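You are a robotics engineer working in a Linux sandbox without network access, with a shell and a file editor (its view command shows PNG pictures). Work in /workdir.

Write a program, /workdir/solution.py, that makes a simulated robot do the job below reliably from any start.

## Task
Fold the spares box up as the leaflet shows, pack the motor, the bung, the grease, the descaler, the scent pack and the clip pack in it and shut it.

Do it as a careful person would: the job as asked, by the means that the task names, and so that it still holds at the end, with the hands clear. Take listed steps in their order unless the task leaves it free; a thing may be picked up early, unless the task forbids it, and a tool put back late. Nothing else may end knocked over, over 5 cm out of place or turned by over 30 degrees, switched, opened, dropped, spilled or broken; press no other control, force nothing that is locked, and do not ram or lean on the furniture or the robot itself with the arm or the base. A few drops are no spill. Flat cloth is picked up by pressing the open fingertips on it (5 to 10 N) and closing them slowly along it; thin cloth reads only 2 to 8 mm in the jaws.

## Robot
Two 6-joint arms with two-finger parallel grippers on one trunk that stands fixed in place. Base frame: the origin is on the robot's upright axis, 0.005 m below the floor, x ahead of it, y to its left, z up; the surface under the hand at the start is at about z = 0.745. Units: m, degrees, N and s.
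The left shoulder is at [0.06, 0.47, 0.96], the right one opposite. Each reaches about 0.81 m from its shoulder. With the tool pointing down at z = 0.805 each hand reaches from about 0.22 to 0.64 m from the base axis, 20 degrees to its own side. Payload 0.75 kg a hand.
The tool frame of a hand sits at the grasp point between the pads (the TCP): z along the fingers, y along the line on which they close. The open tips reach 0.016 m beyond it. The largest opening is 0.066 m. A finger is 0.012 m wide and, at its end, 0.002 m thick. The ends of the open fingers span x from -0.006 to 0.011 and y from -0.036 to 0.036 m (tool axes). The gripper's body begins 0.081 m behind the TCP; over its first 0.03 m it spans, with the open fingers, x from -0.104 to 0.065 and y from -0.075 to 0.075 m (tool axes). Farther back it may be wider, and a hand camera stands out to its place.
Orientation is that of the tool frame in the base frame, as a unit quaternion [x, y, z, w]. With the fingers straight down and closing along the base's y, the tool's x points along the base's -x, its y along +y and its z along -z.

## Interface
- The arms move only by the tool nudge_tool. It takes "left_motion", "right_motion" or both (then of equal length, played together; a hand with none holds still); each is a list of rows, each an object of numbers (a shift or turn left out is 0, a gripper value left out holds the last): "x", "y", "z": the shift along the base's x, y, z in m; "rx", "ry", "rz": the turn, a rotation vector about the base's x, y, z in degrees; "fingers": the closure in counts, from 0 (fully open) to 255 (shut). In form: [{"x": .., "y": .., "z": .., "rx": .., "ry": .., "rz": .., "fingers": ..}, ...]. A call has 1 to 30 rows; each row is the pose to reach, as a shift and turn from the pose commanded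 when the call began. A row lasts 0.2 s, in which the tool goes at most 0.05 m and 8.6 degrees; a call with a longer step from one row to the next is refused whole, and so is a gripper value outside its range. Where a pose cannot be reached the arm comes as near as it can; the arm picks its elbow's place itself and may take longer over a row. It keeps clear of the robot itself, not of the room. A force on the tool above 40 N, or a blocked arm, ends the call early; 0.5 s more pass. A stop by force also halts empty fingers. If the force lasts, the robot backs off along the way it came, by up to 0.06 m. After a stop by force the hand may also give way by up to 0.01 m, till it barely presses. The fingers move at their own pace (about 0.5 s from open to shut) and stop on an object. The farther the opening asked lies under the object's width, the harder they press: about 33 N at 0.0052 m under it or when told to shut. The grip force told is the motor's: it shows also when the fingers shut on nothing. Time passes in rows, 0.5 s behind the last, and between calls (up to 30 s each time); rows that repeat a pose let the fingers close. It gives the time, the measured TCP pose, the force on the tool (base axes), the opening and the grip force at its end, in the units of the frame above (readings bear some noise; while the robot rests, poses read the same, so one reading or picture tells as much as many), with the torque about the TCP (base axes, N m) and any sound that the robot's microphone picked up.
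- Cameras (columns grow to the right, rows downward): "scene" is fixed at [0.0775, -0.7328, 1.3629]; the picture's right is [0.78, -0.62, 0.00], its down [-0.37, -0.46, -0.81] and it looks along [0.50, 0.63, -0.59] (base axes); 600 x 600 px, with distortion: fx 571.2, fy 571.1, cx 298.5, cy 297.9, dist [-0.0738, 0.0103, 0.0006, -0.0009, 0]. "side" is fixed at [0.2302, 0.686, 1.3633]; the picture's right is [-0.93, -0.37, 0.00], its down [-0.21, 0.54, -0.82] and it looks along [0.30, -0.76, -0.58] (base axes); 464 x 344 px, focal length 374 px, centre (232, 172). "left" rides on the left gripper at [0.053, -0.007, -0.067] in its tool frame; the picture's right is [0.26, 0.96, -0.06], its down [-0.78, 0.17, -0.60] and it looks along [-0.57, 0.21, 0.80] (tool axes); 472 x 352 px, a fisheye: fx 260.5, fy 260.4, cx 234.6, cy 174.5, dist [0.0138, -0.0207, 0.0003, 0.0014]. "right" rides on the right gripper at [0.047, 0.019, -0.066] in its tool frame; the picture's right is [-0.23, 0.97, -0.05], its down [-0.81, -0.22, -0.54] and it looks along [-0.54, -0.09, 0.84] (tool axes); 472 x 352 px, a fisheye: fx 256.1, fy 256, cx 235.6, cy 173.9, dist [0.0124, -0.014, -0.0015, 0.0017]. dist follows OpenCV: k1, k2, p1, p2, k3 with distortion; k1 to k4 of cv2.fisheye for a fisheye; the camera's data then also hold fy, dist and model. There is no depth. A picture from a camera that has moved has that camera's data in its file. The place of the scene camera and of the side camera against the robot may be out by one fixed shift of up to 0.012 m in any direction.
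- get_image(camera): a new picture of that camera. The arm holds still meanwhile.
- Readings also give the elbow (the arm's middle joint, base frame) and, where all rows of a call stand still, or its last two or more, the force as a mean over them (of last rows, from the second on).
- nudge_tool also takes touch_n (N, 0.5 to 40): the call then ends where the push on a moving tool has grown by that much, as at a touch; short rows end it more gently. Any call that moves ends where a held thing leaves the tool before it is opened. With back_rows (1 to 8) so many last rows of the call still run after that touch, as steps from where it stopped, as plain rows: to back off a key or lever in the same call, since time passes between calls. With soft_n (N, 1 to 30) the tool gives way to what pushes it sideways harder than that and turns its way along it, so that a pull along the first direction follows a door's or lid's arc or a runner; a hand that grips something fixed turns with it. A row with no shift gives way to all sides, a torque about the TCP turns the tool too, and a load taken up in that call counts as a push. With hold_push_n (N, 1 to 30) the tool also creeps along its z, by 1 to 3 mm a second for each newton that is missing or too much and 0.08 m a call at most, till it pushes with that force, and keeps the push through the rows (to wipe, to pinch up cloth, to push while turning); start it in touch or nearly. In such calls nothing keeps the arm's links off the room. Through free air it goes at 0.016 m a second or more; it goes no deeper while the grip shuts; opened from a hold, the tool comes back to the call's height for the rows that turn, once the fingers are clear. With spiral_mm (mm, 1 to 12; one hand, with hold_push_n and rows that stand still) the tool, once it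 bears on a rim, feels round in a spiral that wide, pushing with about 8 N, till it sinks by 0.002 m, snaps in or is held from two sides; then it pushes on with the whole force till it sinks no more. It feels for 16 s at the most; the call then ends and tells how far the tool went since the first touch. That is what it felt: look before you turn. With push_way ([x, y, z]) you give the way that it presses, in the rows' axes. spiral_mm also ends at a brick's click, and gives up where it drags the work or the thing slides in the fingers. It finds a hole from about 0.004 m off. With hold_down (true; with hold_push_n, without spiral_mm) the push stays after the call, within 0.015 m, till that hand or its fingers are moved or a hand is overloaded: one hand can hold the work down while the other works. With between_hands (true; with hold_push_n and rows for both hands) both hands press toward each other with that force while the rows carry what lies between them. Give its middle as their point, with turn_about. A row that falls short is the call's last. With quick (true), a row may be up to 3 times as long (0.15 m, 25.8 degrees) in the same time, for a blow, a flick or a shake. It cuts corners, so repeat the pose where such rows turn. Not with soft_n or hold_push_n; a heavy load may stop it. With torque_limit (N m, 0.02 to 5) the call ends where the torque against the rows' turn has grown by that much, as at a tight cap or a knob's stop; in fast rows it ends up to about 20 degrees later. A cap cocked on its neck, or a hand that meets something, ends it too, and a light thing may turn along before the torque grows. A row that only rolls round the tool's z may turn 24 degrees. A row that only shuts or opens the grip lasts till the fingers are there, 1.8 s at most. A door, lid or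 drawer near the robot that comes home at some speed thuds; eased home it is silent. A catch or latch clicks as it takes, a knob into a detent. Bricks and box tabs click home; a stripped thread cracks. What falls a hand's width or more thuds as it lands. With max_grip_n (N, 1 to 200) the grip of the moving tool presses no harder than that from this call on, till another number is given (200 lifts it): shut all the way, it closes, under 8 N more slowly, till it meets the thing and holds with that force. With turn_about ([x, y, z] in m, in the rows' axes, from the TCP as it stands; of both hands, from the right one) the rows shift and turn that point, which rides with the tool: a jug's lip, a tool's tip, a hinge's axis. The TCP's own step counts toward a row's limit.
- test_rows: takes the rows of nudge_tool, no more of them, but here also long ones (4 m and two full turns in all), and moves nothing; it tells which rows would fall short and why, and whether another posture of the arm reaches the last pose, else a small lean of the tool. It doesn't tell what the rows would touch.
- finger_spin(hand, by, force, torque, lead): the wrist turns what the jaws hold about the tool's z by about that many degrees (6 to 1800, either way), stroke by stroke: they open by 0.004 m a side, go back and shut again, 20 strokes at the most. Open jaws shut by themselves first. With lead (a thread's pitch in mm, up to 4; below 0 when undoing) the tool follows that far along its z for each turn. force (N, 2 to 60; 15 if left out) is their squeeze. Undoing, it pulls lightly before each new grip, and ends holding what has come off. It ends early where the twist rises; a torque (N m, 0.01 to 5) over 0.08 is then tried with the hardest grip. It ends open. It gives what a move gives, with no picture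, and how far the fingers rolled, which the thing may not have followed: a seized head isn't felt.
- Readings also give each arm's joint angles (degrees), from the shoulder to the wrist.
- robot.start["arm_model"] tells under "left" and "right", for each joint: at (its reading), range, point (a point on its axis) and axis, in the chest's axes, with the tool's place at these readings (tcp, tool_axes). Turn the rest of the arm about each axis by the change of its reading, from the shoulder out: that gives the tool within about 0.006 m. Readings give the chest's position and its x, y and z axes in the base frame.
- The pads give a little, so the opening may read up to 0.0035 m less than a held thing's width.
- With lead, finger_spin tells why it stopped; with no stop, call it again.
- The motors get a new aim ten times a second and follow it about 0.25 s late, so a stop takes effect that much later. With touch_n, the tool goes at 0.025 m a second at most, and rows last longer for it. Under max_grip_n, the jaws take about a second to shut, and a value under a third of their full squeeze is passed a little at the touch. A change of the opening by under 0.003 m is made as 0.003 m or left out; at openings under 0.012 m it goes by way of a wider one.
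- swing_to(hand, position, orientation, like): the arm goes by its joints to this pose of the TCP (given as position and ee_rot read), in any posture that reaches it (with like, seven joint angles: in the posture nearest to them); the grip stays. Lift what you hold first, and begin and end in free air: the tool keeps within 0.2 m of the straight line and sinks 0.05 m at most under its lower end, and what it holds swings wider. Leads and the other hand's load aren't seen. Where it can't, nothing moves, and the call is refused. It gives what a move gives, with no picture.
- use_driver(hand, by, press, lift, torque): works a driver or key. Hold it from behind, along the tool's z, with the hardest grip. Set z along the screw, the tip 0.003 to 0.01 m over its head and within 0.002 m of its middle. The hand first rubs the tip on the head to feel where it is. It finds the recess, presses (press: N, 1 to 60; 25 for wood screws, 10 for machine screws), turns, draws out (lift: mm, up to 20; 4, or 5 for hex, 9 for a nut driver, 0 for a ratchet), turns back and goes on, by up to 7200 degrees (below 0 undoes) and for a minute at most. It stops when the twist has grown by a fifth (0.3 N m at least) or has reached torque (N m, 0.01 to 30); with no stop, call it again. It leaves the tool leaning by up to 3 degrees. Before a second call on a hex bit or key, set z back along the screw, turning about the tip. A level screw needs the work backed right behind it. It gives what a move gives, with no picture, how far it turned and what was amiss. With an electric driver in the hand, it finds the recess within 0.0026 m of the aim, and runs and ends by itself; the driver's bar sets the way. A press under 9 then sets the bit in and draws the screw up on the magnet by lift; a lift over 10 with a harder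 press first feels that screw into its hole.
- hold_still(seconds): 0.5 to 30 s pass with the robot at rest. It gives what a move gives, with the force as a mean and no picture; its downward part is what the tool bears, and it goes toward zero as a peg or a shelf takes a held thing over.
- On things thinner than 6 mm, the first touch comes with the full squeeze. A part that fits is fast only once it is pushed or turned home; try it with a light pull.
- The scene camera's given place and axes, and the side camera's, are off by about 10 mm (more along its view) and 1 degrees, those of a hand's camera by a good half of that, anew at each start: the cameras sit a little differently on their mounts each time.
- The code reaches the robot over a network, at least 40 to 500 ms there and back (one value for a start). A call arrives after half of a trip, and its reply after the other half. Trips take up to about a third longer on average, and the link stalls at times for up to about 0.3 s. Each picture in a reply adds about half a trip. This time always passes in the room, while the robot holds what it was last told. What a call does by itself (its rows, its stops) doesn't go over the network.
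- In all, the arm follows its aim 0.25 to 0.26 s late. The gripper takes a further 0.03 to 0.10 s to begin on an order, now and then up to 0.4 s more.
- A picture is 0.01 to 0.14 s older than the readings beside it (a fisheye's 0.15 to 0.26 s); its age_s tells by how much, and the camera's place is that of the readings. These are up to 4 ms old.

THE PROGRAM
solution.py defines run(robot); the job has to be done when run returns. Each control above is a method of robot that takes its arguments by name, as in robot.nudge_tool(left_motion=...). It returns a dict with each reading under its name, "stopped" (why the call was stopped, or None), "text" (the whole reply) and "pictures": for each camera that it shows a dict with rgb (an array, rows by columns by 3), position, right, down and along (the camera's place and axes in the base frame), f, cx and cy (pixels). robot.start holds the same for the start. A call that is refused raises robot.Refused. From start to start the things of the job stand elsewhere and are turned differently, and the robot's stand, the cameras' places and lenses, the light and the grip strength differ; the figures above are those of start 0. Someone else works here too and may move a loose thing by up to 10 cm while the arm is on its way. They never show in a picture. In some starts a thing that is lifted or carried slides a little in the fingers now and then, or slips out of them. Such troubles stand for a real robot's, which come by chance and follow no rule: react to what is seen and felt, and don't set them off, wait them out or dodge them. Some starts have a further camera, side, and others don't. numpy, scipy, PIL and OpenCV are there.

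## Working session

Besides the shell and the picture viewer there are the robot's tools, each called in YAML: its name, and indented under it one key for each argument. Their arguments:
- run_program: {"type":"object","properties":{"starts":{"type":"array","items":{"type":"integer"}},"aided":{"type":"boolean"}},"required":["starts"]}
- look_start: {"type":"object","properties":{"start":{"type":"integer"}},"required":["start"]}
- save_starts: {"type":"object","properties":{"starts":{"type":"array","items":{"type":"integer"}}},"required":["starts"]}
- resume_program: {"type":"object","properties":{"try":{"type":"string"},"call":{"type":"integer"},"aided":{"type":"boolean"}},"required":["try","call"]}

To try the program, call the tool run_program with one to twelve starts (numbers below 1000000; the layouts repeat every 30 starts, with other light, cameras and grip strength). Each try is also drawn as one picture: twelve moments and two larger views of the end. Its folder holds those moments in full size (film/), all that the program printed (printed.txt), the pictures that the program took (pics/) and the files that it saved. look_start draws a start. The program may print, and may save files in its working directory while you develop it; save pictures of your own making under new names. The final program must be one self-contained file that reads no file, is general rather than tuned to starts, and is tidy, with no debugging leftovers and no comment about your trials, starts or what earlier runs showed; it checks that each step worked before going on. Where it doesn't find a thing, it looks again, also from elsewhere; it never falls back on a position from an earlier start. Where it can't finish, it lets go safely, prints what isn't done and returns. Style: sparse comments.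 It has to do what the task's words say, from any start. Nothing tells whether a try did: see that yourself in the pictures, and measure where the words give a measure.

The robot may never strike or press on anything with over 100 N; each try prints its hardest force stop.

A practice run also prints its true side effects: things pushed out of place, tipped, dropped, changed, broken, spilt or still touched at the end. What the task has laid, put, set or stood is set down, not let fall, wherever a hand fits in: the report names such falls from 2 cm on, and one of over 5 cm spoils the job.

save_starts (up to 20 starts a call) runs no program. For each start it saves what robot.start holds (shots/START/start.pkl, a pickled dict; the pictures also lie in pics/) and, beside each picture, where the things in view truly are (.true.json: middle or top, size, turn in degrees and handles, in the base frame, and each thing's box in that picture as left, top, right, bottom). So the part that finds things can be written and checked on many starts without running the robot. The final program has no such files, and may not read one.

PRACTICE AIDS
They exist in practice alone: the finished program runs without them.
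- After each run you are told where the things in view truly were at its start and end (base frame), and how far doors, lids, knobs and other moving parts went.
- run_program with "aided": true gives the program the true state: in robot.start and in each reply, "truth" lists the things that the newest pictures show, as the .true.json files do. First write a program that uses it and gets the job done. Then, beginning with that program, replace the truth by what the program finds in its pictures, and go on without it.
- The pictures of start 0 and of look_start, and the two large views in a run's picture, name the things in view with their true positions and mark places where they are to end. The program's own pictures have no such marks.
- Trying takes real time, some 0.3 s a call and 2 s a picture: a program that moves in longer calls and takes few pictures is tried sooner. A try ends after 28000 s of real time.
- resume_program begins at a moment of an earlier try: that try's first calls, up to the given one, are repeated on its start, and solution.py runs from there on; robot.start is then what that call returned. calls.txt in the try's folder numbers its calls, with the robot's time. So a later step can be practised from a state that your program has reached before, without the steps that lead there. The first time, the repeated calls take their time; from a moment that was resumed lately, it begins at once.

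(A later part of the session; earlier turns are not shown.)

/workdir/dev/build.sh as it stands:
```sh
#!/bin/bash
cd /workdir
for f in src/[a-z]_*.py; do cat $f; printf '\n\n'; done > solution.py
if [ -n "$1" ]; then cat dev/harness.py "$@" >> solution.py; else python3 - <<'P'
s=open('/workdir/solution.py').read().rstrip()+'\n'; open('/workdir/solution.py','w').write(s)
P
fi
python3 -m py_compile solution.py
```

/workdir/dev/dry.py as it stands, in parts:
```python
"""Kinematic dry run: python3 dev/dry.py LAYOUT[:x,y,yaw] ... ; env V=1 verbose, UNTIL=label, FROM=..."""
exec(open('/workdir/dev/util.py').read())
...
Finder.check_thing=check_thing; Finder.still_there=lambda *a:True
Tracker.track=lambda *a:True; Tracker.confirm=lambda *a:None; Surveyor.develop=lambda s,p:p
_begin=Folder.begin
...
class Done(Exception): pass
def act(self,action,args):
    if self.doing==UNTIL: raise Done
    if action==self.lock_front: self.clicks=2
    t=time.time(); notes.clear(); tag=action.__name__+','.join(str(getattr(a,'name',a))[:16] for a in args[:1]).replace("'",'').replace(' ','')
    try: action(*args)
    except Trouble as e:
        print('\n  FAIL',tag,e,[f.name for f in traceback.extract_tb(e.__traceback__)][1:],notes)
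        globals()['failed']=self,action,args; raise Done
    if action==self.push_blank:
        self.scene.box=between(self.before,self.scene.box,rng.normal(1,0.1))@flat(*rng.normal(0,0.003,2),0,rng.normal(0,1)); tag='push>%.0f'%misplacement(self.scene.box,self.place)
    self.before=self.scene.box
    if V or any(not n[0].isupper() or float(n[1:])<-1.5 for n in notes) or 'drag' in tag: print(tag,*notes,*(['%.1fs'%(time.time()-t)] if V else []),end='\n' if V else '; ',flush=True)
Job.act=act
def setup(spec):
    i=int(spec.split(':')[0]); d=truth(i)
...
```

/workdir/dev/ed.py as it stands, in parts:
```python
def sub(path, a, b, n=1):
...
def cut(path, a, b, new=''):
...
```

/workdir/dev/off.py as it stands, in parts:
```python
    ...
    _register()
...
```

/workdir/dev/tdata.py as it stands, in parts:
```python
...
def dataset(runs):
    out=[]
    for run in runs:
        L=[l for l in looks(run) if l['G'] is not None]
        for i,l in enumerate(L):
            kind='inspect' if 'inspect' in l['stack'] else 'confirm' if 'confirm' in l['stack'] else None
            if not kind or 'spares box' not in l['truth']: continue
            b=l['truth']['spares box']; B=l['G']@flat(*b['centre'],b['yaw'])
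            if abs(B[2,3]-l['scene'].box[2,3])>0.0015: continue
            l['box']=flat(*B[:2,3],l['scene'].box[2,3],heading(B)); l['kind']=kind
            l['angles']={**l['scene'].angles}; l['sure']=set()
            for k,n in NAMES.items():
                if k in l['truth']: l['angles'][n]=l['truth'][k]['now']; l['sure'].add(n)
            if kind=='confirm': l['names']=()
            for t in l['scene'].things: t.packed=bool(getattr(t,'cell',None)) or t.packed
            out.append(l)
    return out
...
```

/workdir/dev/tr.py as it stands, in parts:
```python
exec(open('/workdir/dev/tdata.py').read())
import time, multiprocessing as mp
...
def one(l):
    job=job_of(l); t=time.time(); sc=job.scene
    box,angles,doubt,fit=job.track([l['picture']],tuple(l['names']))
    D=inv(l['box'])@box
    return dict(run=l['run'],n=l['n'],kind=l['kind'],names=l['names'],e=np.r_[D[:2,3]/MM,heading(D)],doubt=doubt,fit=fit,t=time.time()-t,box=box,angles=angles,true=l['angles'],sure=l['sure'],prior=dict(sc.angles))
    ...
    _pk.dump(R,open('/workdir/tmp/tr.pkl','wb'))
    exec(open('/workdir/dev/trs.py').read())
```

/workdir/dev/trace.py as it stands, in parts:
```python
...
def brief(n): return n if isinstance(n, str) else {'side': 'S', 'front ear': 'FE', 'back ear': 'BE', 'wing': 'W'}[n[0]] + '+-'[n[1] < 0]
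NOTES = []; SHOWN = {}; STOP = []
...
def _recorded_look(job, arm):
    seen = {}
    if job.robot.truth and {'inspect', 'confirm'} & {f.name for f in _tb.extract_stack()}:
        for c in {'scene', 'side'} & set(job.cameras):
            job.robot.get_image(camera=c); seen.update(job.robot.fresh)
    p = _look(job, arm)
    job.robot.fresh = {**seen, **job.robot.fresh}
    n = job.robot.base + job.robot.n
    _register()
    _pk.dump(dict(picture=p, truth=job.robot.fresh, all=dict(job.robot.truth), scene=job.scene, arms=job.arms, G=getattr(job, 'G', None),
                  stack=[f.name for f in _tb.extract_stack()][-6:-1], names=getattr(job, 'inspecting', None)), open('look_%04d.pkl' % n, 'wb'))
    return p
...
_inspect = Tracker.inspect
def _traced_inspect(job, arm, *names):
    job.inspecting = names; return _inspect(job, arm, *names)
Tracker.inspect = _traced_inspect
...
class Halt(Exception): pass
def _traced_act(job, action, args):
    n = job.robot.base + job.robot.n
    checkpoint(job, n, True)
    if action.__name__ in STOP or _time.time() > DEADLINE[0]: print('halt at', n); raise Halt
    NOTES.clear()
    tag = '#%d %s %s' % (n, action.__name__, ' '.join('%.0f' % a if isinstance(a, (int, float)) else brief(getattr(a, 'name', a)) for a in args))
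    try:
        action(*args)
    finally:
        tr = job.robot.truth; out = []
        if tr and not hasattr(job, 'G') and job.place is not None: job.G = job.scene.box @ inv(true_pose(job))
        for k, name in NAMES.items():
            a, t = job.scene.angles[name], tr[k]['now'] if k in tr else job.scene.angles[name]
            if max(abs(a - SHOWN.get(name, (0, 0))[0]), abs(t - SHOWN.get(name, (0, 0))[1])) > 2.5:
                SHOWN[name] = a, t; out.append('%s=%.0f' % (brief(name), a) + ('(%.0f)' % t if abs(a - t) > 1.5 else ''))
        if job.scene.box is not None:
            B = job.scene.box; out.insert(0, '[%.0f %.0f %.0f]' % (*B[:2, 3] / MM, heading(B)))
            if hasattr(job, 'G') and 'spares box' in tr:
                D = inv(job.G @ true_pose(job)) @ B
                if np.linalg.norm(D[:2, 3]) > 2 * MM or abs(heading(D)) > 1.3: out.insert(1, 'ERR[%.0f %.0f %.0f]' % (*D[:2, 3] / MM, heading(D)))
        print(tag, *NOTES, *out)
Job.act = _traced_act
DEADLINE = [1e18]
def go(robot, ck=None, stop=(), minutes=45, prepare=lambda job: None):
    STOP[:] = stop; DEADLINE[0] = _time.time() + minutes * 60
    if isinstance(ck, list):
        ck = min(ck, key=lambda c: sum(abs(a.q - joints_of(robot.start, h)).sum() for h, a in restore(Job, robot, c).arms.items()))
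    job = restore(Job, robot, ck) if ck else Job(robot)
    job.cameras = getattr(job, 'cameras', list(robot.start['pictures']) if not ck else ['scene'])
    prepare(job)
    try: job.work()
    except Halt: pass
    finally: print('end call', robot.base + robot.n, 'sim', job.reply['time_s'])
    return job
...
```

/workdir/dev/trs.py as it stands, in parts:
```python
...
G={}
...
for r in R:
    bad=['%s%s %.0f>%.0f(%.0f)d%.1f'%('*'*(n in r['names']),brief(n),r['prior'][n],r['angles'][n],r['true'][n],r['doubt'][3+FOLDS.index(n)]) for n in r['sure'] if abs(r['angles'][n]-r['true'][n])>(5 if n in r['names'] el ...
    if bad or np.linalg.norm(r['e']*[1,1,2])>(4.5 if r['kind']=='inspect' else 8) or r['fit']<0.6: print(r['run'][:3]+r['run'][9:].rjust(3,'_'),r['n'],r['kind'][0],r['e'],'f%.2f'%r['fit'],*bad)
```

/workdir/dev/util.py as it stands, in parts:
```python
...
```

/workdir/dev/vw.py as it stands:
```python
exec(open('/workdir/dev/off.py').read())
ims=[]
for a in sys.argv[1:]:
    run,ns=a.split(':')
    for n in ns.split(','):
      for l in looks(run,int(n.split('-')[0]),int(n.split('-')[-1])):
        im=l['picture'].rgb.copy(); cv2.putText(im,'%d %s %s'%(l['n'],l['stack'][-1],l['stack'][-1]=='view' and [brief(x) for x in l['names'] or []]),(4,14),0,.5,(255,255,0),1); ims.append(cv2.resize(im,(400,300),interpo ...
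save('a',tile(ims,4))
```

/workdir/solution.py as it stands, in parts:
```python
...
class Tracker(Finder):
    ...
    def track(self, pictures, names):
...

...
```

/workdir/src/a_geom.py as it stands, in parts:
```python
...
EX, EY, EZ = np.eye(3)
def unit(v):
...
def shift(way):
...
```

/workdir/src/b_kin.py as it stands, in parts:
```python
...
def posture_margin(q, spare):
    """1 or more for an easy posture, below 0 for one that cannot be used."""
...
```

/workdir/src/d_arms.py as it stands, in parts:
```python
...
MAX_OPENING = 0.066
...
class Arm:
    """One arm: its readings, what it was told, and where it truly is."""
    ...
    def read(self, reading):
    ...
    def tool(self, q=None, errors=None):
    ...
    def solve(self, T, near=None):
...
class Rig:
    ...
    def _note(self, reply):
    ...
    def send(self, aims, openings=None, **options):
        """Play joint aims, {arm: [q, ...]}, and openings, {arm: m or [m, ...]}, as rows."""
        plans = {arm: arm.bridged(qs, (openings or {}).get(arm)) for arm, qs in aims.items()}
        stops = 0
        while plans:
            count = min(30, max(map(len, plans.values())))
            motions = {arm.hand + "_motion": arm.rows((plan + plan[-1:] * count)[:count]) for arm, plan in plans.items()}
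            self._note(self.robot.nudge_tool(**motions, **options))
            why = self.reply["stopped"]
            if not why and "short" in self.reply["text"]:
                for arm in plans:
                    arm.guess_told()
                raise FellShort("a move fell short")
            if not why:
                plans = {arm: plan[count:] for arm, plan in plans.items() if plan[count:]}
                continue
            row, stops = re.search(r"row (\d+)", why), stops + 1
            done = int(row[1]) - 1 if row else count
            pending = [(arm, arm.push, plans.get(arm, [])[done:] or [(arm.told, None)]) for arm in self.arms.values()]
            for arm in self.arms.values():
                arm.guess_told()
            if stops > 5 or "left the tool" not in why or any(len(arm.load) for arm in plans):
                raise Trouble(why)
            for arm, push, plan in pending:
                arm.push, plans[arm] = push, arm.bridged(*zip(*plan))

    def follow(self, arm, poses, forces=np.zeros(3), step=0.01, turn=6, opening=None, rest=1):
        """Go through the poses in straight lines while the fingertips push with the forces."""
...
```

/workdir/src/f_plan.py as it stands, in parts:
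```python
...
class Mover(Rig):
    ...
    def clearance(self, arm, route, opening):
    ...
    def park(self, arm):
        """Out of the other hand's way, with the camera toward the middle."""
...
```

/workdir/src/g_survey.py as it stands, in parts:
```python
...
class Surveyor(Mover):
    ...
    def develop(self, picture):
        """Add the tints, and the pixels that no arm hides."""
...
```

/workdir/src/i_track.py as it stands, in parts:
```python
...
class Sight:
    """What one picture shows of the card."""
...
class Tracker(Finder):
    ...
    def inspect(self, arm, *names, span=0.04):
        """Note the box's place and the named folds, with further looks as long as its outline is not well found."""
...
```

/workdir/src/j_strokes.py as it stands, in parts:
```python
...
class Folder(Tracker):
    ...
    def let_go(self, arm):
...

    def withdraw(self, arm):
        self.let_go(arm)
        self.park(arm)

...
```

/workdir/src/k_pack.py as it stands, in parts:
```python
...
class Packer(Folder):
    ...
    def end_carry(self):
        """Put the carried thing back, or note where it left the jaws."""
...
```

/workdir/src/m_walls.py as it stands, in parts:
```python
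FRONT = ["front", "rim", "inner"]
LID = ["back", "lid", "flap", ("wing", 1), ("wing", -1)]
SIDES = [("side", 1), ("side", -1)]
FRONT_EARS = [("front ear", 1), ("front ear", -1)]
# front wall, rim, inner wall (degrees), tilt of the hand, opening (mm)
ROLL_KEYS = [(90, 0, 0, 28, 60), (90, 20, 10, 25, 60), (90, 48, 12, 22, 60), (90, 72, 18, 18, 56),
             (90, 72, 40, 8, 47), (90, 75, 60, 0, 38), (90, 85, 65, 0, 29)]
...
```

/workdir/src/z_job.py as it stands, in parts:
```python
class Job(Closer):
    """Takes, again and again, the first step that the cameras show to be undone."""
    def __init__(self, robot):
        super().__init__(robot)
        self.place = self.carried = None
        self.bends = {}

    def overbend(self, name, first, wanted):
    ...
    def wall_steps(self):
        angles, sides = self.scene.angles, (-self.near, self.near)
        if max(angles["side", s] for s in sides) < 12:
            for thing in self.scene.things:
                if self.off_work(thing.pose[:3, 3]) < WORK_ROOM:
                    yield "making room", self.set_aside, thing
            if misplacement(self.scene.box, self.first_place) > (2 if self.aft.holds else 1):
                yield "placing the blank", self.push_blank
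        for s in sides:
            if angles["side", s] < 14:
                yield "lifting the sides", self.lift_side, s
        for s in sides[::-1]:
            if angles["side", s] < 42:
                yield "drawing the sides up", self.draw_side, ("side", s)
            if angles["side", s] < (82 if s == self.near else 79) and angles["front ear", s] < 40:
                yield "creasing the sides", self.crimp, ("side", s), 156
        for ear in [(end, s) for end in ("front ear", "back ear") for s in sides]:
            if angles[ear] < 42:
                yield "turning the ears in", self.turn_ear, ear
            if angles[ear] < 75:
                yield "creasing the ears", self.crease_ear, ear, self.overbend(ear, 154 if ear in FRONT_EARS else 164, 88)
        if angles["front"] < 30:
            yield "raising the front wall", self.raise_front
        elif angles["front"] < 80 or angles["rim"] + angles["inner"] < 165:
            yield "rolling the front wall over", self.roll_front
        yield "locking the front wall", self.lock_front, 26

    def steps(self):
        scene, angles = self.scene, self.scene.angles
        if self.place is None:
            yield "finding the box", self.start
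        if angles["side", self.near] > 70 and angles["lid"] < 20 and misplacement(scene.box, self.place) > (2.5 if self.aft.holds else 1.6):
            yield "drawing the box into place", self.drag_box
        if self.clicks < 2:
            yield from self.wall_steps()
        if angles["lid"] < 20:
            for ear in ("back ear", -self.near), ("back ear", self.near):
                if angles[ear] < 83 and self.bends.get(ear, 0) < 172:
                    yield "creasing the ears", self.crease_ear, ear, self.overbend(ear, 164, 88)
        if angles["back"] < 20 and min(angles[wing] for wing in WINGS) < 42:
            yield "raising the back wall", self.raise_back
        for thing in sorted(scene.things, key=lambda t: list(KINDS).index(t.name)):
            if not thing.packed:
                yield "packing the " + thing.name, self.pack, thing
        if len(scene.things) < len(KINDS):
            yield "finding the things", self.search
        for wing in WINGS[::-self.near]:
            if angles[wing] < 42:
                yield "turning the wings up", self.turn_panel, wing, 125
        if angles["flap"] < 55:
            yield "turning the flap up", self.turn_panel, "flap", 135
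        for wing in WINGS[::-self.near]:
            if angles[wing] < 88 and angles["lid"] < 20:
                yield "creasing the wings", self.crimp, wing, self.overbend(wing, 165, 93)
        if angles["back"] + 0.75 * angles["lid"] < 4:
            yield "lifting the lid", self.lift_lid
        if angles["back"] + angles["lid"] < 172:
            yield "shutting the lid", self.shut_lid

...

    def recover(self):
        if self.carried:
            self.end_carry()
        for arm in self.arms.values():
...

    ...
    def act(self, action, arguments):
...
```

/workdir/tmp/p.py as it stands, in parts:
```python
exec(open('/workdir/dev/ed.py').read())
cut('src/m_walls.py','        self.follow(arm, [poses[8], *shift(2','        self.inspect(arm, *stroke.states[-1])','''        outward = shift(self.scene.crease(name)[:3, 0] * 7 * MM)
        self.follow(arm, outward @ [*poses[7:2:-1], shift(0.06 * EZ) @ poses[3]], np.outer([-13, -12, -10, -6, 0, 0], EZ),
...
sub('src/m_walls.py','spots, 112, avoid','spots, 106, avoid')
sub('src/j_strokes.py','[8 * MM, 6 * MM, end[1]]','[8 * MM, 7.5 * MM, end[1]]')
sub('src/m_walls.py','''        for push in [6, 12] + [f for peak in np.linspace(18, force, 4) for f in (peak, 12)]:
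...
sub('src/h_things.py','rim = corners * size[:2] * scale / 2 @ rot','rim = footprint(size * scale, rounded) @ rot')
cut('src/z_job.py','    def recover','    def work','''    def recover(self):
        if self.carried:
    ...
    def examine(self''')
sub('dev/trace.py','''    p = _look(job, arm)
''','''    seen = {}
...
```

```bash
cd /workdir && python3 - <<'E'
exec(open('/workdir/dev/ed.py').read())
Z='src/z_job.py'
sub(Z,'''        self.bends = {}
''','''        self.bends, self.tries = {}, Counter()

    def short(self, name, wanted):
        """Whether a fold stays under the wanted angle; one that has often been worked on is let off a little."""
        worked = self.tries[self.crimp, name] + self.tries[self.crease_ear, name]
        return self.scene.angles[name] < wanted - 2 * np.clip(worked - 1, 0, 4)
''')
sub(Z,'''if angles["side", s] < (82 if s == self.near else 79) and''','''if self.short(("side", s), 82 if s == self.near else 79) and''')
sub(Z,'''            if angles[ear] < 75:''','''            if self.short(ear, 75):''')
sub(Z,'''            for ear in ("back ear", -self.near), ("back ear", self.near):
                if angles[ear] < 83 and self.bends.get(ear, 0) < 172:''','''            for ear in BACK_EARS[::-self.near]:
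                if self.short(ear, 83) and self.bends.get(ear, 0) < 172:''')
sub(Z,'if angles[wing] < 88 and','if self.short(wing, 88) and')
sub(Z,'for ear in [(end, s) for end in ("front ear", "back ear") for s in sides]:','for ear in FRONT_EARS[::-self.near] + BACK_EARS[::-self.near]:')
cut(Z,'    def recover(self)',None,'''    def free_hands(self):
        if self.carried:
            self.end_carry()
        for arm in sorted(self.arms.values(), key=lambda arm: bool(arm.holds)):
            self.back_off(arm)

    def recover(self):
        """Take the hands off the work and see how the box is now."""
        self.free_hands()
        if self.place is not None:
            begun = min(self.scene.angles[ear] for ear in FRONT_EARS + BACK_EARS) > 60
            self.park(self.aft)
            self.inspect(self.fore, *(LID + BACK_EARS if self.clicks >= 2 else SIDES + BACK_EARS + (FRONT if begun else FRONT_EARS)),
                         span=WIDE_SEARCH)

    def attempt(self, action, *arguments):
        try:
            action(*arguments)
        except Trouble as trouble:
            print("While %s: %s" % (self.doing, trouble))
            return False
        return True

    def work(self):
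        while step := next(self.steps(), None):
            self.doing = step[0]
            self.tries[step[1:3]] += 1
            if self.tries[step[1:3]] > MOST_TRIES:
                return False
            if not self.attempt(*step[1:]) and not any(self.attempt(self.recover) for _ in range(3)):
                return False
        return True

    def stand_back(self):
        self.attempt(self.free_hands)
        for arm in self.arms.values():
            self.attempt(self.park, arm)


def run(robot):
    job = Job(robot)
    try:
        print("The box is folded, packed and shut." if job.work() else "Not done: %s, and what comes after it." % job.doing)
    finally:
        job.stand_back()
''')
s=open(Z).read(); open(Z,'w').write('MOST_TRIES = 10\n\n\n'+s)
sub('src/m_walls.py','FRONT_EARS = [("front ear", 1), ("front ear", -1)]\n','FRONT_EARS = [("front ear", 1), ("front ear", -1)]\nBACK_EARS = [("back ear", 1), ("back ear", -1)]\n')
sub('src/j_strokes.py','''    def withdraw(self, arm):''','''    def back_off(self, arm):
        """Get a hand clear wherever its stroke was broken off."""
        if arm.holds or self.clearance(arm, [arm.q], arm.opening)[0] > 0.015:
            return self.let_go(arm)
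        self.follow(arm, [arm.tool()], opening=min(MAX_OPENING, arm.opening + 0.025) * (arm.asked > 0))
        T = arm.tool()
        paths = shift(np.multiply.outer([0.02, 0.035, 0.05], unit([EZ, EZ - T[:3, 2], -T[:3, 2]]))) @ T
        q, spare = arm.solve(paths, arm.q)
        scores = self.clearance(arm, q, arm.opening).sum(0) + np.minimum(posture_margin(q, spare).min(0), 0) + [0.01, 0, 0]
        self.follow(arm, [paths[-1, scores.argmax()]], step=0.006)

    def withdraw(self, arm):''')
sub('src/d_arms.py','''            self._note(self.robot.nudge_tool(**motions, **options))
            why = self.reply["stopped"]
''','''            try:
                self._note(self.robot.nudge_tool(**motions, **options))
                why = self.reply["stopped"]
            except self.robot.Refused as refusal:
                why = str(refusal)
''')
# dev
cut('dev/trace.py','def _traced_act','    n = job.robot.base + job.robot.n\n    checkpoint','''_attempt = Job.attempt
def _traced_act(job, action, *args):
''')
sub('dev/trace.py','''        action(*args)
    finally:''','''        return _attempt(job, action, *args)
    finally:''')
sub('dev/trace.py','Job.act = _traced_act','''Job.attempt = _traced_act
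_print = print
def print(*a, **k):
    _print(*[x[:110] if isinstance(x, str) and x.startswith('While') else x for x in a], **k)
_read_box = read_box
def read_box(sights, *a):
    r = _read_box(sights, *a)
    if r[2] < 0.88: NOTES.append('f%.2f' % r[2])
    return r''')
sub('dev/trace.py',"brief(getattr(a, 'name', a))","brief(getattr(a, 'name', getattr(a, 'hand', a)))")
sub('dev/trace.py','''def _traced_inspect(job, arm, *names):
    job.inspecting = names; return _inspect(job, arm, *names)''','''def _traced_inspect(job, arm, *names, **k):
    job.inspecting = names; return _inspect(job, arm, *names, **k)''')
sub('dev/trace.py','    try: job.work()\n','''    try:
        print('DONE' if job.work() else 'NOT DONE'); Job.attempt = _attempt; job.stand_back()
''')
sub('dev/dry.py','Tracker.track=lambda *a:True;','Sight=lambda *a:None; read_box=lambda s,box,angles,*a:(box,angles,1);')
sub('dev/dry.py','def act(self,action,args):','def act(self,action,*args):')
sub('dev/dry.py',"flush=True)\nJob.act=act","flush=True)\n    return True\nJob.attempt=act; Arm.clear=np.ones((352,472),bool)")
sub('dev/tr.py',"    box,angles,doubt,fit=job.track([l['picture']],tuple(l['names']))","""    if os.environ.get('REC'):
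        sc.angles=l['before']; A=l['angles']
        l['names']=LID+BACK_EARS if sc.angles['front']>85 else SIDES+BACK_EARS+(FRONT if min(sc.angles[e] for e in FRONT_EARS+BACK_EARS)>60 else FRONT_EARS)
    box,angles,fit=read_box([Sight(job.develop(l['picture']),sc)],sc.box,sc.angles,tuple(l['names']),0.11 if l['kind']=='confirm' or os.environ.get('REC') else 0.04); doubt=np.zeros(20)""")
sub('dev/tdata.py',"            out.append(l)","            l['before']=out[-1]['angles'] if out and out[-1]['run']==run else l['angles']\n            out.append(l)")
sub('dev/trs.py',",r['doubt'][3+FOLDS.index(n)])",")")
sub('dev/trs.py',"d%.1f'%","'%")
E
export OMP_NUM_THREADS=1 OPENBLAS_NUM_THREADS=1; time REC=1 python3 dev/tr.py 5 | grep -v "c \[" | cut -c1-200
```

```text
inspect 45 t11.8 pose 50/90/max [0.7 0.5 0.2] [1.3 1.4 0.6] [11.   2.   3.9] fit [74. 89. 95.]
confirm 25 t11.0 pose 50/90/max [0.3 0.7 0.2] [2.4 1.6 0.5] [3.8 4.7 1. ] fit [89. 92. 95.]
S n117 b0.3 [ 0.8  3.4 24.3]; BE n112 b0.0 [0.6 2.2 7.9]; FE n59 b0.0 [0.7 2.3 9.9]; front n10 b0.9 [ 1.   5.1 27.2]; rim n9 b0.0 [ 0.  14.7 54.8]; inner n9 b-1.1 [ 1.3 14.  44.2]; back n4 b0.2 [0.7 0
055_21 193 i [ 0.6 -0.2 -0.4] f0.92 *FE+ 20>18(8)
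057__7 296 i [-0.9 -0.3  0. ] f0.94 *S+ 82>77(82)
060__2 181 i [11.   0.3 -3.9] f0.77 *FE- 6>8(-1) *S- 57>68(80)
060__2 334 i [ 1.2  0.  -0.1] f0.97 *FE- 94>99(94)
060__2 418 i [ 1.   0.  -0.6] f0.95 *S+ 79>85(79)
060__2 446 i [ 0.7 -0.3 -0.5] f0.96 *S+ 79>84(79)
062_16 500 i [ 0.1  0.6 -0.7] f0.74 *front 40>79(52)
real	6m52.771s
user	13m13.284s
sys	0m1.526s
```

```bash
cd /workdir && export OMP_NUM_THREADS=1 OPENBLAS_NUM_THREADS=1; sed -i "s/{'inspect', 'confirm'} & {f.name/{'inspect'} \& {f.name/" dev/trace.py && sed -i 's/\[-6:-1\]/[-7:-1]/' dev/trace.py && cat > dev/x.py <<'E'
def experiment(robot):
    go(robot, minutes=50)
E
(python3 dev/dry.py 3 > tmp/d1.txt 2>&1 &  python3 dev/dry.py 7 > tmp/d2.txt 2>&1; wait); cat tmp/d1.txt tmp/d2.txt; dev/build.sh dev/trace.py dev/x.py
```

```text
== 3 x400/400 miss 3: packclippack L-3.4; | 12 s cpu, 1224 s sim
== 7 x400/400 miss 7: | 13 s cpu, 1255 s sim
```

run_program:
  starts: [2,11]
  aided: true

```text
start 2: the program ran to its end; ended at 1743 s after 705 calls; force stops 0; side effects: none; picture: runs/066_start2/film.png
truly, at the start (base frame, m): spares box middle [0.472, -0.07, 0.748], turned -2.0 degrees; motor middle [0.503, -0.35, 0.761], turned 38.0 degrees; spares box inside top [0.472, -0.068, 0.75], turned -2.0 degrees; bung middle [0.584, -0.3, 0.758], turned 153.0 degrees; grease middle [0.636, 0.077, 0.758], turned 122.0 degrees; descaler middle [0.612, -0.409, 0.757], turned -150.0 degrees; scent pack middle [0.488, 0.497, 0.76], turned -37.0 degrees; clip pack middle [0.469, 0.369, 0.755], turned 156.0 degrees; spares box left front ear middle [0.352, -0.173, 0.748], turned to -0.0 degrees (shut 90.0, open 0.0); spares box front wall middle [0.469, -0.177, 0.748], turned to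 -0.0 degrees (shut 90.0, open 0.0); spares box wall top middle [0.468, -0.206, 0.748], turned to -0.0 degrees (shut 90.0, open 0.0); spares box inner wall middle [0.467, -0.234, 0.748], turned to -0.0 degrees (shut 90.0, open 0.0); spares box left side middle [0.355, -0.066, 0.748], turned to 0.0 degrees (shut 90.0, open 0.0); spares box left lid wing middle [0.372, 0.146, 0.748], turned to 0.0 degrees (shut 90.0, open 0.0); spares box left back ear middle [0.358, 0.041, 0.748], turned to 0.0 degrees (shut 90.0, open 0.0); spares box right front ear middle [0.586, -0.181, 0.748], turned to -0.0 degrees (shut 90.0, open 0.0)
truly, at the end (base frame, m): spares box middle [0.401, -0.015, 0.748], turned -2.0 degrees; motor middle [0.401, 0.025, 0.764], turned -129.0 degrees; spares box inside top [0.401, -0.013, 0.75], turned -2.0 degrees; bung middle [0.456, 0.018, 0.761], turned -121.0 degrees; grease middle [0.341, 0.019, 0.761], turned 23.0 degrees; descaler middle [0.404, -0.046, 0.76], turned -92.0 degrees; scent pack middle [0.452, -0.043, 0.763], turned -92.0 degrees; clip pack middle [0.353, -0.041, 0.758], turned -91.0 degrees; spares box wall top middle [0.398, -0.094, 0.799], turned to 90.9 degrees (shut 90.0, open 0.0); spares box front wall middle [0.398, -0.097, 0.774], turned to 89.4 degrees (shut 90.0, open 0.0); spares box inner wall middle [0.399, -0.09, 0.774], turned to 88.3 degrees (shut 90.0, open 0.0); spares box lid flap middle [0.399, -0.085, 0.778], turned to 87.3 degrees (shut 90.0, open 0.0); spares box right front ear middle [0.461, -0.095, 0.774], turned to 89.6 degrees (shut 90.0, open 0.0); spares box left back ear middle [0.34, 0.065, 0.774], turned to 89.9 degrees (shut 90.0, open 0.0); spares box back wall middle [0.403, 0.068, 0.774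], turned to 87.6 degrees (shut 90.0, open 0.0); spares box right back ear middle [0.466, 0.061, 0.774], turned to 89.9 degrees (shut 90.0, open 0.0)
truly, parts that move: spares box left front ear turns from 90 (shut) to 0 (open) degrees: -0 at the start, -27.9 to 154.2 on the way, 89.6 at the end; spares box front wall turns from 90 (shut) to 0 (open) degrees: -0 at the start, -3.3 to 90.6 on the way, 89.4 at the end; spares box wall top turns from 90 (shut) to 0 (open) degrees: -0 at the start, -0 to 97.7 on the way, 90.9 at the end; spares box inner wall turns from 90 (shut) to 0 (open) degrees: -0 at the start, -0 to 108 on the way, 88.3 at the end; spares box left side turns from 90 (shut) to 0 (open) degrees: 0 at the start, 0 to 146.6 on the way, 89.6 at the end; spares box left lid wing turns from 90 (shut) to 0 (open) degrees: 0 at the start, 0 to 163.6 on the way, 92.9 at the end; spares box left back ear turns from 90 (shut) to 0 (open) degrees: 0 at the start, -27.9 to 166.5 on the way, 89.9 at the end; spares box right front ear turns from 90 (shut) to 0 (open) degrees: -0 at the start, -6.3 to 153.4 on the way, 89.6 at the end
#0 start  [472 -75 -3]
#61 set_aside clip pack L-0.0 [472 -75 -3]
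#78 push_blank  R-1.7 [417 -67 -8]
#91 push_blank  R-0.1 [418 -8 3]
#107 lift_side 1 L-0.8 R-0.0 [419 -9 3] ERR[2 -1 -0] FE+=16
#131 lift_side 1 R-1.0 [418 -9 3] S+=20 FE+=9
#147 lift_side -1 R-0.2 [418 -8 3] FE-=11
#160 lift_side -1 L-0.8 R-0.5 [420 -9 3] ERR[2 -1 -1] S-=23 FE-=6
#187 draw_side S- R-0.0 [420 -10 3] S-=58
#194 crimp S- 156 L-0.6 [424 -7 3] S-=80 FE-=-1
#209 drag_box  L-0.0 [402 -1 -0]
#221 crimp S- 156 L-0.5 [404 -2 -0] S-=86 FE-=-3(-8) BE-=-8
#232 draw_side S+ L-0.8 R-0.6 [404 -3 -0] ERR[0 -2 -1] FE-=-7 S+=62
#252 crimp S+ 156 L-1.0 [401 -2 -0] S+=79 FE+=4
#268 turn_ear FE+ L-0.8 R-0.1 [401 -4 -0] ERR[-0 -2 -1] S+=76 FE+=53
#283 crease_ear FE+ 154 R-0.4 [402 -3 -0] ERR[1 -2 0] FE+=86
#292 turn_ear FE- R-0.1 [401 -3 -0] S-=83 FE-=53
#300 crease_ear FE- 154 R-0.3 [402 -3 -0] S-=81 FE-=85
#311 turn_ear BE+ R-0.9 L-0.1 [402 -2 -0] FE+=83(85) BE+=54(-0)
#329 crease_ear BE+ 164 L-0.7 [403 -1 -0] S+=72 BE+=91
#338 turn_ear BE- L-0.1 [401 -2 -0] BE-=55(-8)
#346 crease_ear BE- 164 L-0.3 [402 -2 -0] BE-=92
#354 raise_front  L-0.4 R-0.8 [402 -0 0] front=42 S-=89
#373 roll_front  L-4.4 R-0.9 [406 -0 -0] front=90 rim=80 inner=108(100) FE-=89 S+=89 FE+=89
#405 lock_front 26 R-0.3 [403 -6 0] ERR[0 -3 -0] rim=90 inner=90(88)
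#421 raise_back  R-0.0 L-0.3 [405 -7 0] back=32(0)
#444 pack motor R-0.1 [405 -7 0]
#468 pack bung R-0.2 [405 -7 0]
#486 pack grease L-1.9 [405 -7 0] back=32
#506 pack grease L-0.4 [405 -7 0]
While packing the descaler: the descaler is not where it was
#526 pack descaler R-0.0 [405 -7 0]
#532 recover  [407 -5 1] W-=4(0)
#537 pack descaler R-0.3 [407 -5 1]
#557 pack scent pack L-2.1 [407 -5 1]
#576 pack clip pack L-2.0 [407 -5 1]
#596 turn_panel W+ 125 L-1.0 f0.83 [404 -4 -0] ERR[2 -0 0] S+=92(90) W+=59
#609 turn_panel W- 125 L-1.5 f0.83 [404 -4 0] W-=59
#622 turn_panel flap 135 L-0.2 f0.86 [405 -4 -0] back=16 flap=66
#635 crimp W+ 165 L-0.1 [404 -6 0] back=1 W+=93(58)
#646 crimp W- 165 L-0.0 [408 -14 -3] W-=94 W+=93
#660 lift_lid  L-1.3 [407 -13 -3] back=11
#673 shut_lid  L-0.3 [400 -19 -3] back=88(11) lid=92 flap=79(87)
DONE
end call 705 sim 1743.1
real time 1710

start 11: the program ran to its end; ended at 2018 s after 761 calls; force stops 0; side effects: none; picture: runs/066_start11/film.png
truly, at the start (base frame, m): spares box middle [0.45, 0.072, 0.732], turned -29.0 degrees; motor middle [0.271, -0.252, 0.745], turned 78.0 degrees; spares box inside top [0.451, 0.073, 0.733], turned -29.0 degrees; bung middle [0.67, 0.401, 0.741], turned -159.0 degrees; grease middle [0.531, -0.258, 0.742], turned 2.0 degrees; descaler middle [0.526, 0.452, 0.742], turned -75.0 degrees; scent pack middle [0.31, -0.363, 0.743], turned 109.0 degrees; clip pack middle [0.4, 0.356, 0.74], turned -57.0 degrees; spares box left lid wing middle [0.46, 0.309, 0.732], turned to 0.0 degrees (shut 90.0, open 0.0); spares box lid middle [0.551, 0.255, 0.732], turned to 0.0 degrees (shut 90.0, open 0.0); spares box left back ear middle [0.399, 0.222, 0.732], turned to 0.0 degrees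 (shut 90.0, open 0.0); spares box lid flap middle [0.598, 0.34, 0.732], turned to 0.0 degrees (shut 90.0, open 0.0); spares box back wall middle [0.502, 0.166, 0.732], turned to -0.0 degrees (shut 90.0, open 0.0); spares box right lid wing middle [0.646, 0.206, 0.732], turned to 0.0 degrees (shut 90.0, open 0.0); spares box inner wall middle [0.371, -0.073, 0.732], turned to -0.0 degrees (shut 90.0, open 0.0); spares box left side middle [0.348, 0.128, 0.732], turned to 0.0 degrees (shut 90.0, open 0.0)
truly, at the end (base frame, m): spares box middle [0.415, -0.007, 0.732], turned 3.0 degrees; motor middle [0.414, 0.031, 0.748], turned 16.0 degrees; spares box inside top [0.415, -0.005, 0.733], turned 3.0 degrees; bung middle [0.465, 0.029, 0.744], turned -168.0 degrees; grease middle [0.359, 0.021, 0.745], turned 35.0 degrees; descaler middle [0.424, -0.033, 0.745], turned -86.0 degrees; scent pack middle [0.468, -0.032, 0.746], turned -87.0 degrees; clip pack middle [0.37, -0.038, 0.743], turned -86.0 degrees; spares box wall top middle [0.42, -0.085, 0.783], turned to 87.0 degrees (shut 90.0, open 0.0); spares box left front ear middle [0.357, -0.089, 0.758], turned to 89.6 degrees (shut 90.0, open 0.0); spares box front wall middle [0.42, -0.088, 0.758], turned to 89.4 degrees (shut 90.0, open 0.0); spares box inner wall middle [0.419, -0.081, 0.758], turned to 92.2 degrees (shut 90.0, open 0.0); spares box lid flap middle [0.419, -0.077, 0.763], turned to 87.7 degrees (shut 90.0, open 0.0); spares box back wall middle [0.41, 0.076, 0.758], turned to 87.6 degrees (shut 90.0, open 0.0); spares box left back ear middle [0.347, 0.067, 0.758], turned to 90.5 degrees (shut 90.0, open 0.0); spares box right front ear middle [0.482, -0.081, 0.758], turned to 89.6 degrees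 (shut 90.0, open 0.0)
truly, parts that move: spares box left lid wing turns from 90 (shut) to 0 (open) degrees: 0 at the start, 0 to 162.9 on the way, 92.7 at the end; spares box lid turns from 90 (shut) to 0 (open) degrees: 0 at the start, -1.9 to 91.9 on the way, 91.9 at the end; spares box left back ear turns from 90 (shut) to 0 (open) degrees: 0 at the start, -26.6 to 164.4 on the way, 90.5 at the end; spares box lid flap turns from 90 (shut) to 0 (open) degrees: 0 at the start, 0 to 133.8 on the way, 87.7 at the end; spares box back wall turns from 90 (shut) to 0 (open) degrees: -0 at the start, -1.5 to 90.6 on the way, 87.6 at the end; spares box right lid wing turns from 90 (shut) to 0 (open) degrees: 0 at the start, 0 to 159.8 on the way, 91 at the end; spares box inner wall turns from 90 (shut) to 0 (open) degrees: -0 at the start, -0 to 109.3 on the way, 92.2 at the end; spares box left side turns from 90 (shut) to 0 (open) degrees: 0 at the start, 0 to 146 on the way, 89 at the end
#0 start  [447 70 -29]
#62 set_aside clip pack L-0.0 [447 70 -29]
#81 set_aside motor R-0.0 [447 70 -29]
#97 push_blank  L-0.2 [418 4 -21]
#112 push_blank  L-0.9 [416 5 -20]
#122 push_blank  L-0.5 [385 -3 -5]
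#140 push_blank  R-0.2 [401 -4 -0]
#154 lift_side 1 L-0.7 R-0.0 [401 -4 0] FE+=15(0)
#178 lift_side 1 R-1.2 [403 -3 0] ERR[2 0 0] S+=5 FE+=62
#192 lift_side 1 R-0.1 [403 -5 0] ERR[2 -1 0] FE+=23
#199 lift_side 1 R-1.2 [402 -4 0] S+=24 FE+=38
#215 lift_side -1 R-0.0 [401 -3 0] FE-=10(12)
#228 lift_side -1 R-0.5 [401 -3 0] S-=26 FE-=7
#246 draw_side S- L-1.0 R-0.0 [401 -4 0] S-=57
#267 crimp S- 156 L-0.6 [407 -3 0] S-=77 FE-=2
#281 crimp S- 156 L-0.8 [407 2 0] S-=85 FE-=-8 BE-=-9
#293 draw_side S+ L-0.8 R-1.1 [402 1 -2] S+=52
#314 crimp S+ 156 L-1.8 [390 6 -3] S+=62 FE+=23
#332 crimp S+ 156 L-0.8 [384 8 -3] S+=76 FE+=20
#343 crimp S+ 156 L-0.6 [381 8 -3] S+=82 FE+=4
#354 turn_ear FE+ L-0.7 R-0.1 [382 7 -3] S-=82 S+=80 FE+=45
#370 crease_ear FE+ 154 R-0.1 [381 7 -3] S+=75 FE+=87
#379 turn_ear FE- R-0.2 [381 8 -3] FE-=54
#387 crease_ear FE- 154 R-0.2 [381 7 -3] S-=78 FE-=92(87)
#398 turn_ear BE+ R-0.9 L-0.1 [381 7 -3] S+=81 BE+=53
#417 crease_ear BE+ 164 L-0.3 [381 7 -3] FE-=88(87) S+=77 BE+=92
#429 turn_ear BE- L-0.3 [382 8 -3] S-=82 BE-=54(-9)
#436 crease_ear BE- 164 L-0.3 [382 8 -3] S-=80 FE-=86 BE-=92
While raising the front wall: the box is not where it was
#449 raise_front  L-0.5 [402 8 1] S-=80(69)
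#455 recover  [402 7 2] S-=69 S+=69 FE+=85(71) BE+=89(93)
#461 raise_front  L-0.6 R-0.8 [405 8 2] front=42 S-=89 BE-=90(88) FE+=86
#477 roll_front  L-6.0 R-0.2 [408 11 2] ERR[-1 4 0] front=86(90) rim=80(78) inner=104(101) S-=89(85) FE-=89 BE-=89(85) S+=88 FE+=89
#508 lock_front 26 R-0.3 [408 9 2] ERR[-0 2 -1] front=90 rim=90(87) inner=90(92)
#523 raise_back  R-0.0 L-0.3 [410 3 2] back=32(-0) S-=90 BE-=89 BE+=92
#543 pack motor R-0.2 [410 3 2]
#566 pack bung L-0.2 [410 3 2]
#586 pack grease R-1.0 [410 3 2]
#603 pack descaler L-0.2 [410 3 2] back=32
#621 pack scent pack R-1.6 [410 3 2]
#643 pack clip pack L-1.9 [410 3 2]
#659 turn_panel W+ 125 L-1.0 f0.84 [407 5 2] W+=58
#672 turn_panel W- 125 L-2.4 f0.82 [409 5 2] W-=59
#684 turn_panel flap 135 L-0.3 f0.87 [411 6 2] back=15 flap=69
#697 crimp W+ 165 L-0.2 [410 4 3] back=-0 BE-=91(90) W+=91
#708 crimp W- 165 L-0.0 [414 2 2] W-=93
#720 lift_lid  L-1.2 [416 -0 3] back=10
#734 shut_lid  L-0.3 [411 -7 3] back=88(12) lid=91 flap=89
DONE
end call 761 sim 2018.3
real time 1952
```

View /workdir/runs/066_start11/film.png

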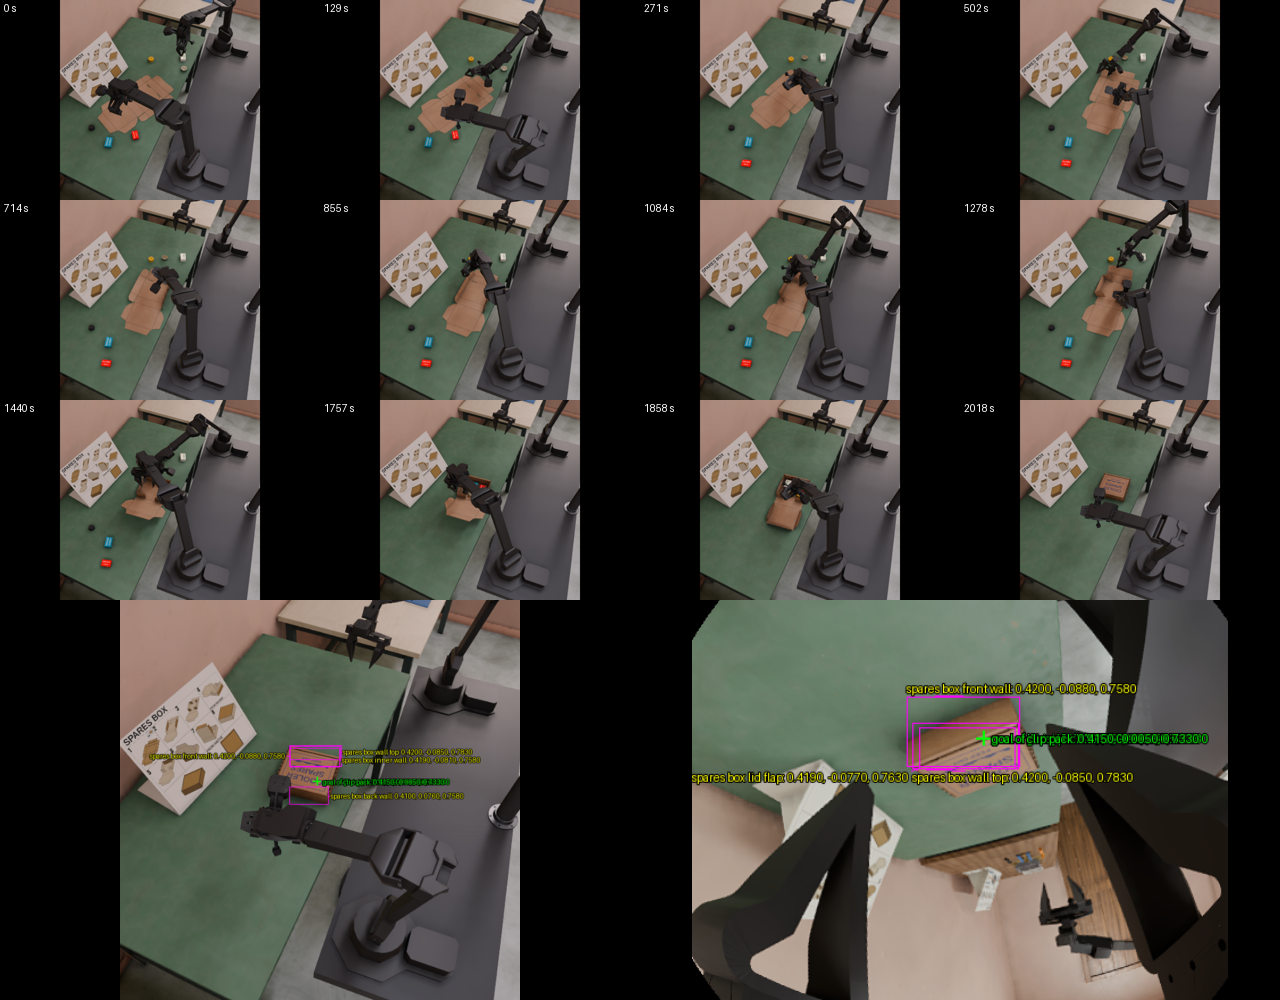

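```bash
cd /workdir && cat dev/tips.py; python3 dev/tips.py 066_start11 178 179 191; echo; python3 dev/tips.py 066_start11 199 200 214; echo;  python3 dev/tips.py 066_start2 131 132 146; echo; python3 dev/tips.py 066_start11 449 449 456; python3 dev/vw.py 066_start11:448-461; ls runs/066_start11/pics | tr '\n' ' ' | cut -c1-100
```

```text
exec(open('/workdir/dev/off.py').read())
# tips.py RUN ck first last   (call numbers as printed)
run,ck,a,b=sys.argv[1],*map(int,sys.argv[2:5])
job=load(f'{run}/ck_{ck}.pkl'); log=_pk.load(open(f'runs/{run}/log.pkl','rb'))
base=min(int(f.split('_')[-1][:-4]) for f in glob.glob(f'runs/{run}/ck_*.pkl'))
for i in range(a,b+1):
    n,kw,r=log[i-base]
    if n!='nudge_tool': continue
    for h in SIDE:
        if h+'_motion' in kw or r.get('stopped'):
            arm=job.arms[h]; arm.read(r); T=inv(job.scene.box)@arm.tool()
            tips=[apply(T,[.003,s*arm.opening/2,.016])/MM for s in (-1,1)]
            print(i,'t%.0f'%r['time_s'],h[0],len(kw.get(h+'_motion',[])),*tips,'z',(T[:3,2]*100).round().astype(int),'o%.1f g%.1f'%(arm.opening/MM,r[h+'_gripper_force']),(arm.force@job.scene.box[:3,:3]).round().astype(int),(r.get('stopped') or '')[:60])



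000_left.json 000_left.png 000_right.json 000_right.png 000_scene.json 000_scene.png 000_side.json 0Traceback (most recent call last):
  File "/workdir/dev/tips.py", line 4, in <module>
    job=load(f'{run}/ck_{ck}.pkl'); log=_pk.load(open(f'runs/{run}/log.pkl','rb'))
  File "<string>", line 5, in load
  File "<string>", line 64, in restore
AttributeError: Can't get attribute 'Robot' on <module '__main__' from '/workdir/dev/tips.py'>
Traceback (most recent call last):
  File "/workdir/dev/tips.py", line 4, in <module>
    job=load(f'{run}/ck_{ck}.pkl'); log=_pk.load(open(f'runs/{run}/log.pkl','rb'))
  File "<string>", line 5, in load
  File "<string>", line 64, in restore
AttributeError: Can't get attribute 'Robot' on <module '__main__' from '/workdir/dev/tips.py'>
Traceback (most recent call last):
  File "/workdir/dev/tips.py", line 4, in <module>
    job=load(f'{run}/ck_{ck}.pkl'); log=_pk.load(open(f'runs/{run}/log.pkl','rb'))
  File "<string>", line 5, in load
  File "<string>", line 64, in restore
AttributeError: Can't get attribute 'Robot' on <module '__main__' from '/workdir/dev/tips.py'>
Traceback (most recent call last):
  File "/workdir/dev/tips.py", line 4, in <module>
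    job=load(f'{run}/ck_{ck}.pkl'); log=_pk.load(open(f'runs/{run}/log.pkl','rb'))
  File "<string>", line 5, in load
  File "<string>", line 64, in restore
AttributeError: Can't get attribute 'Robot' on <module '__main__' from '/workdir/dev/tips.py'>
```

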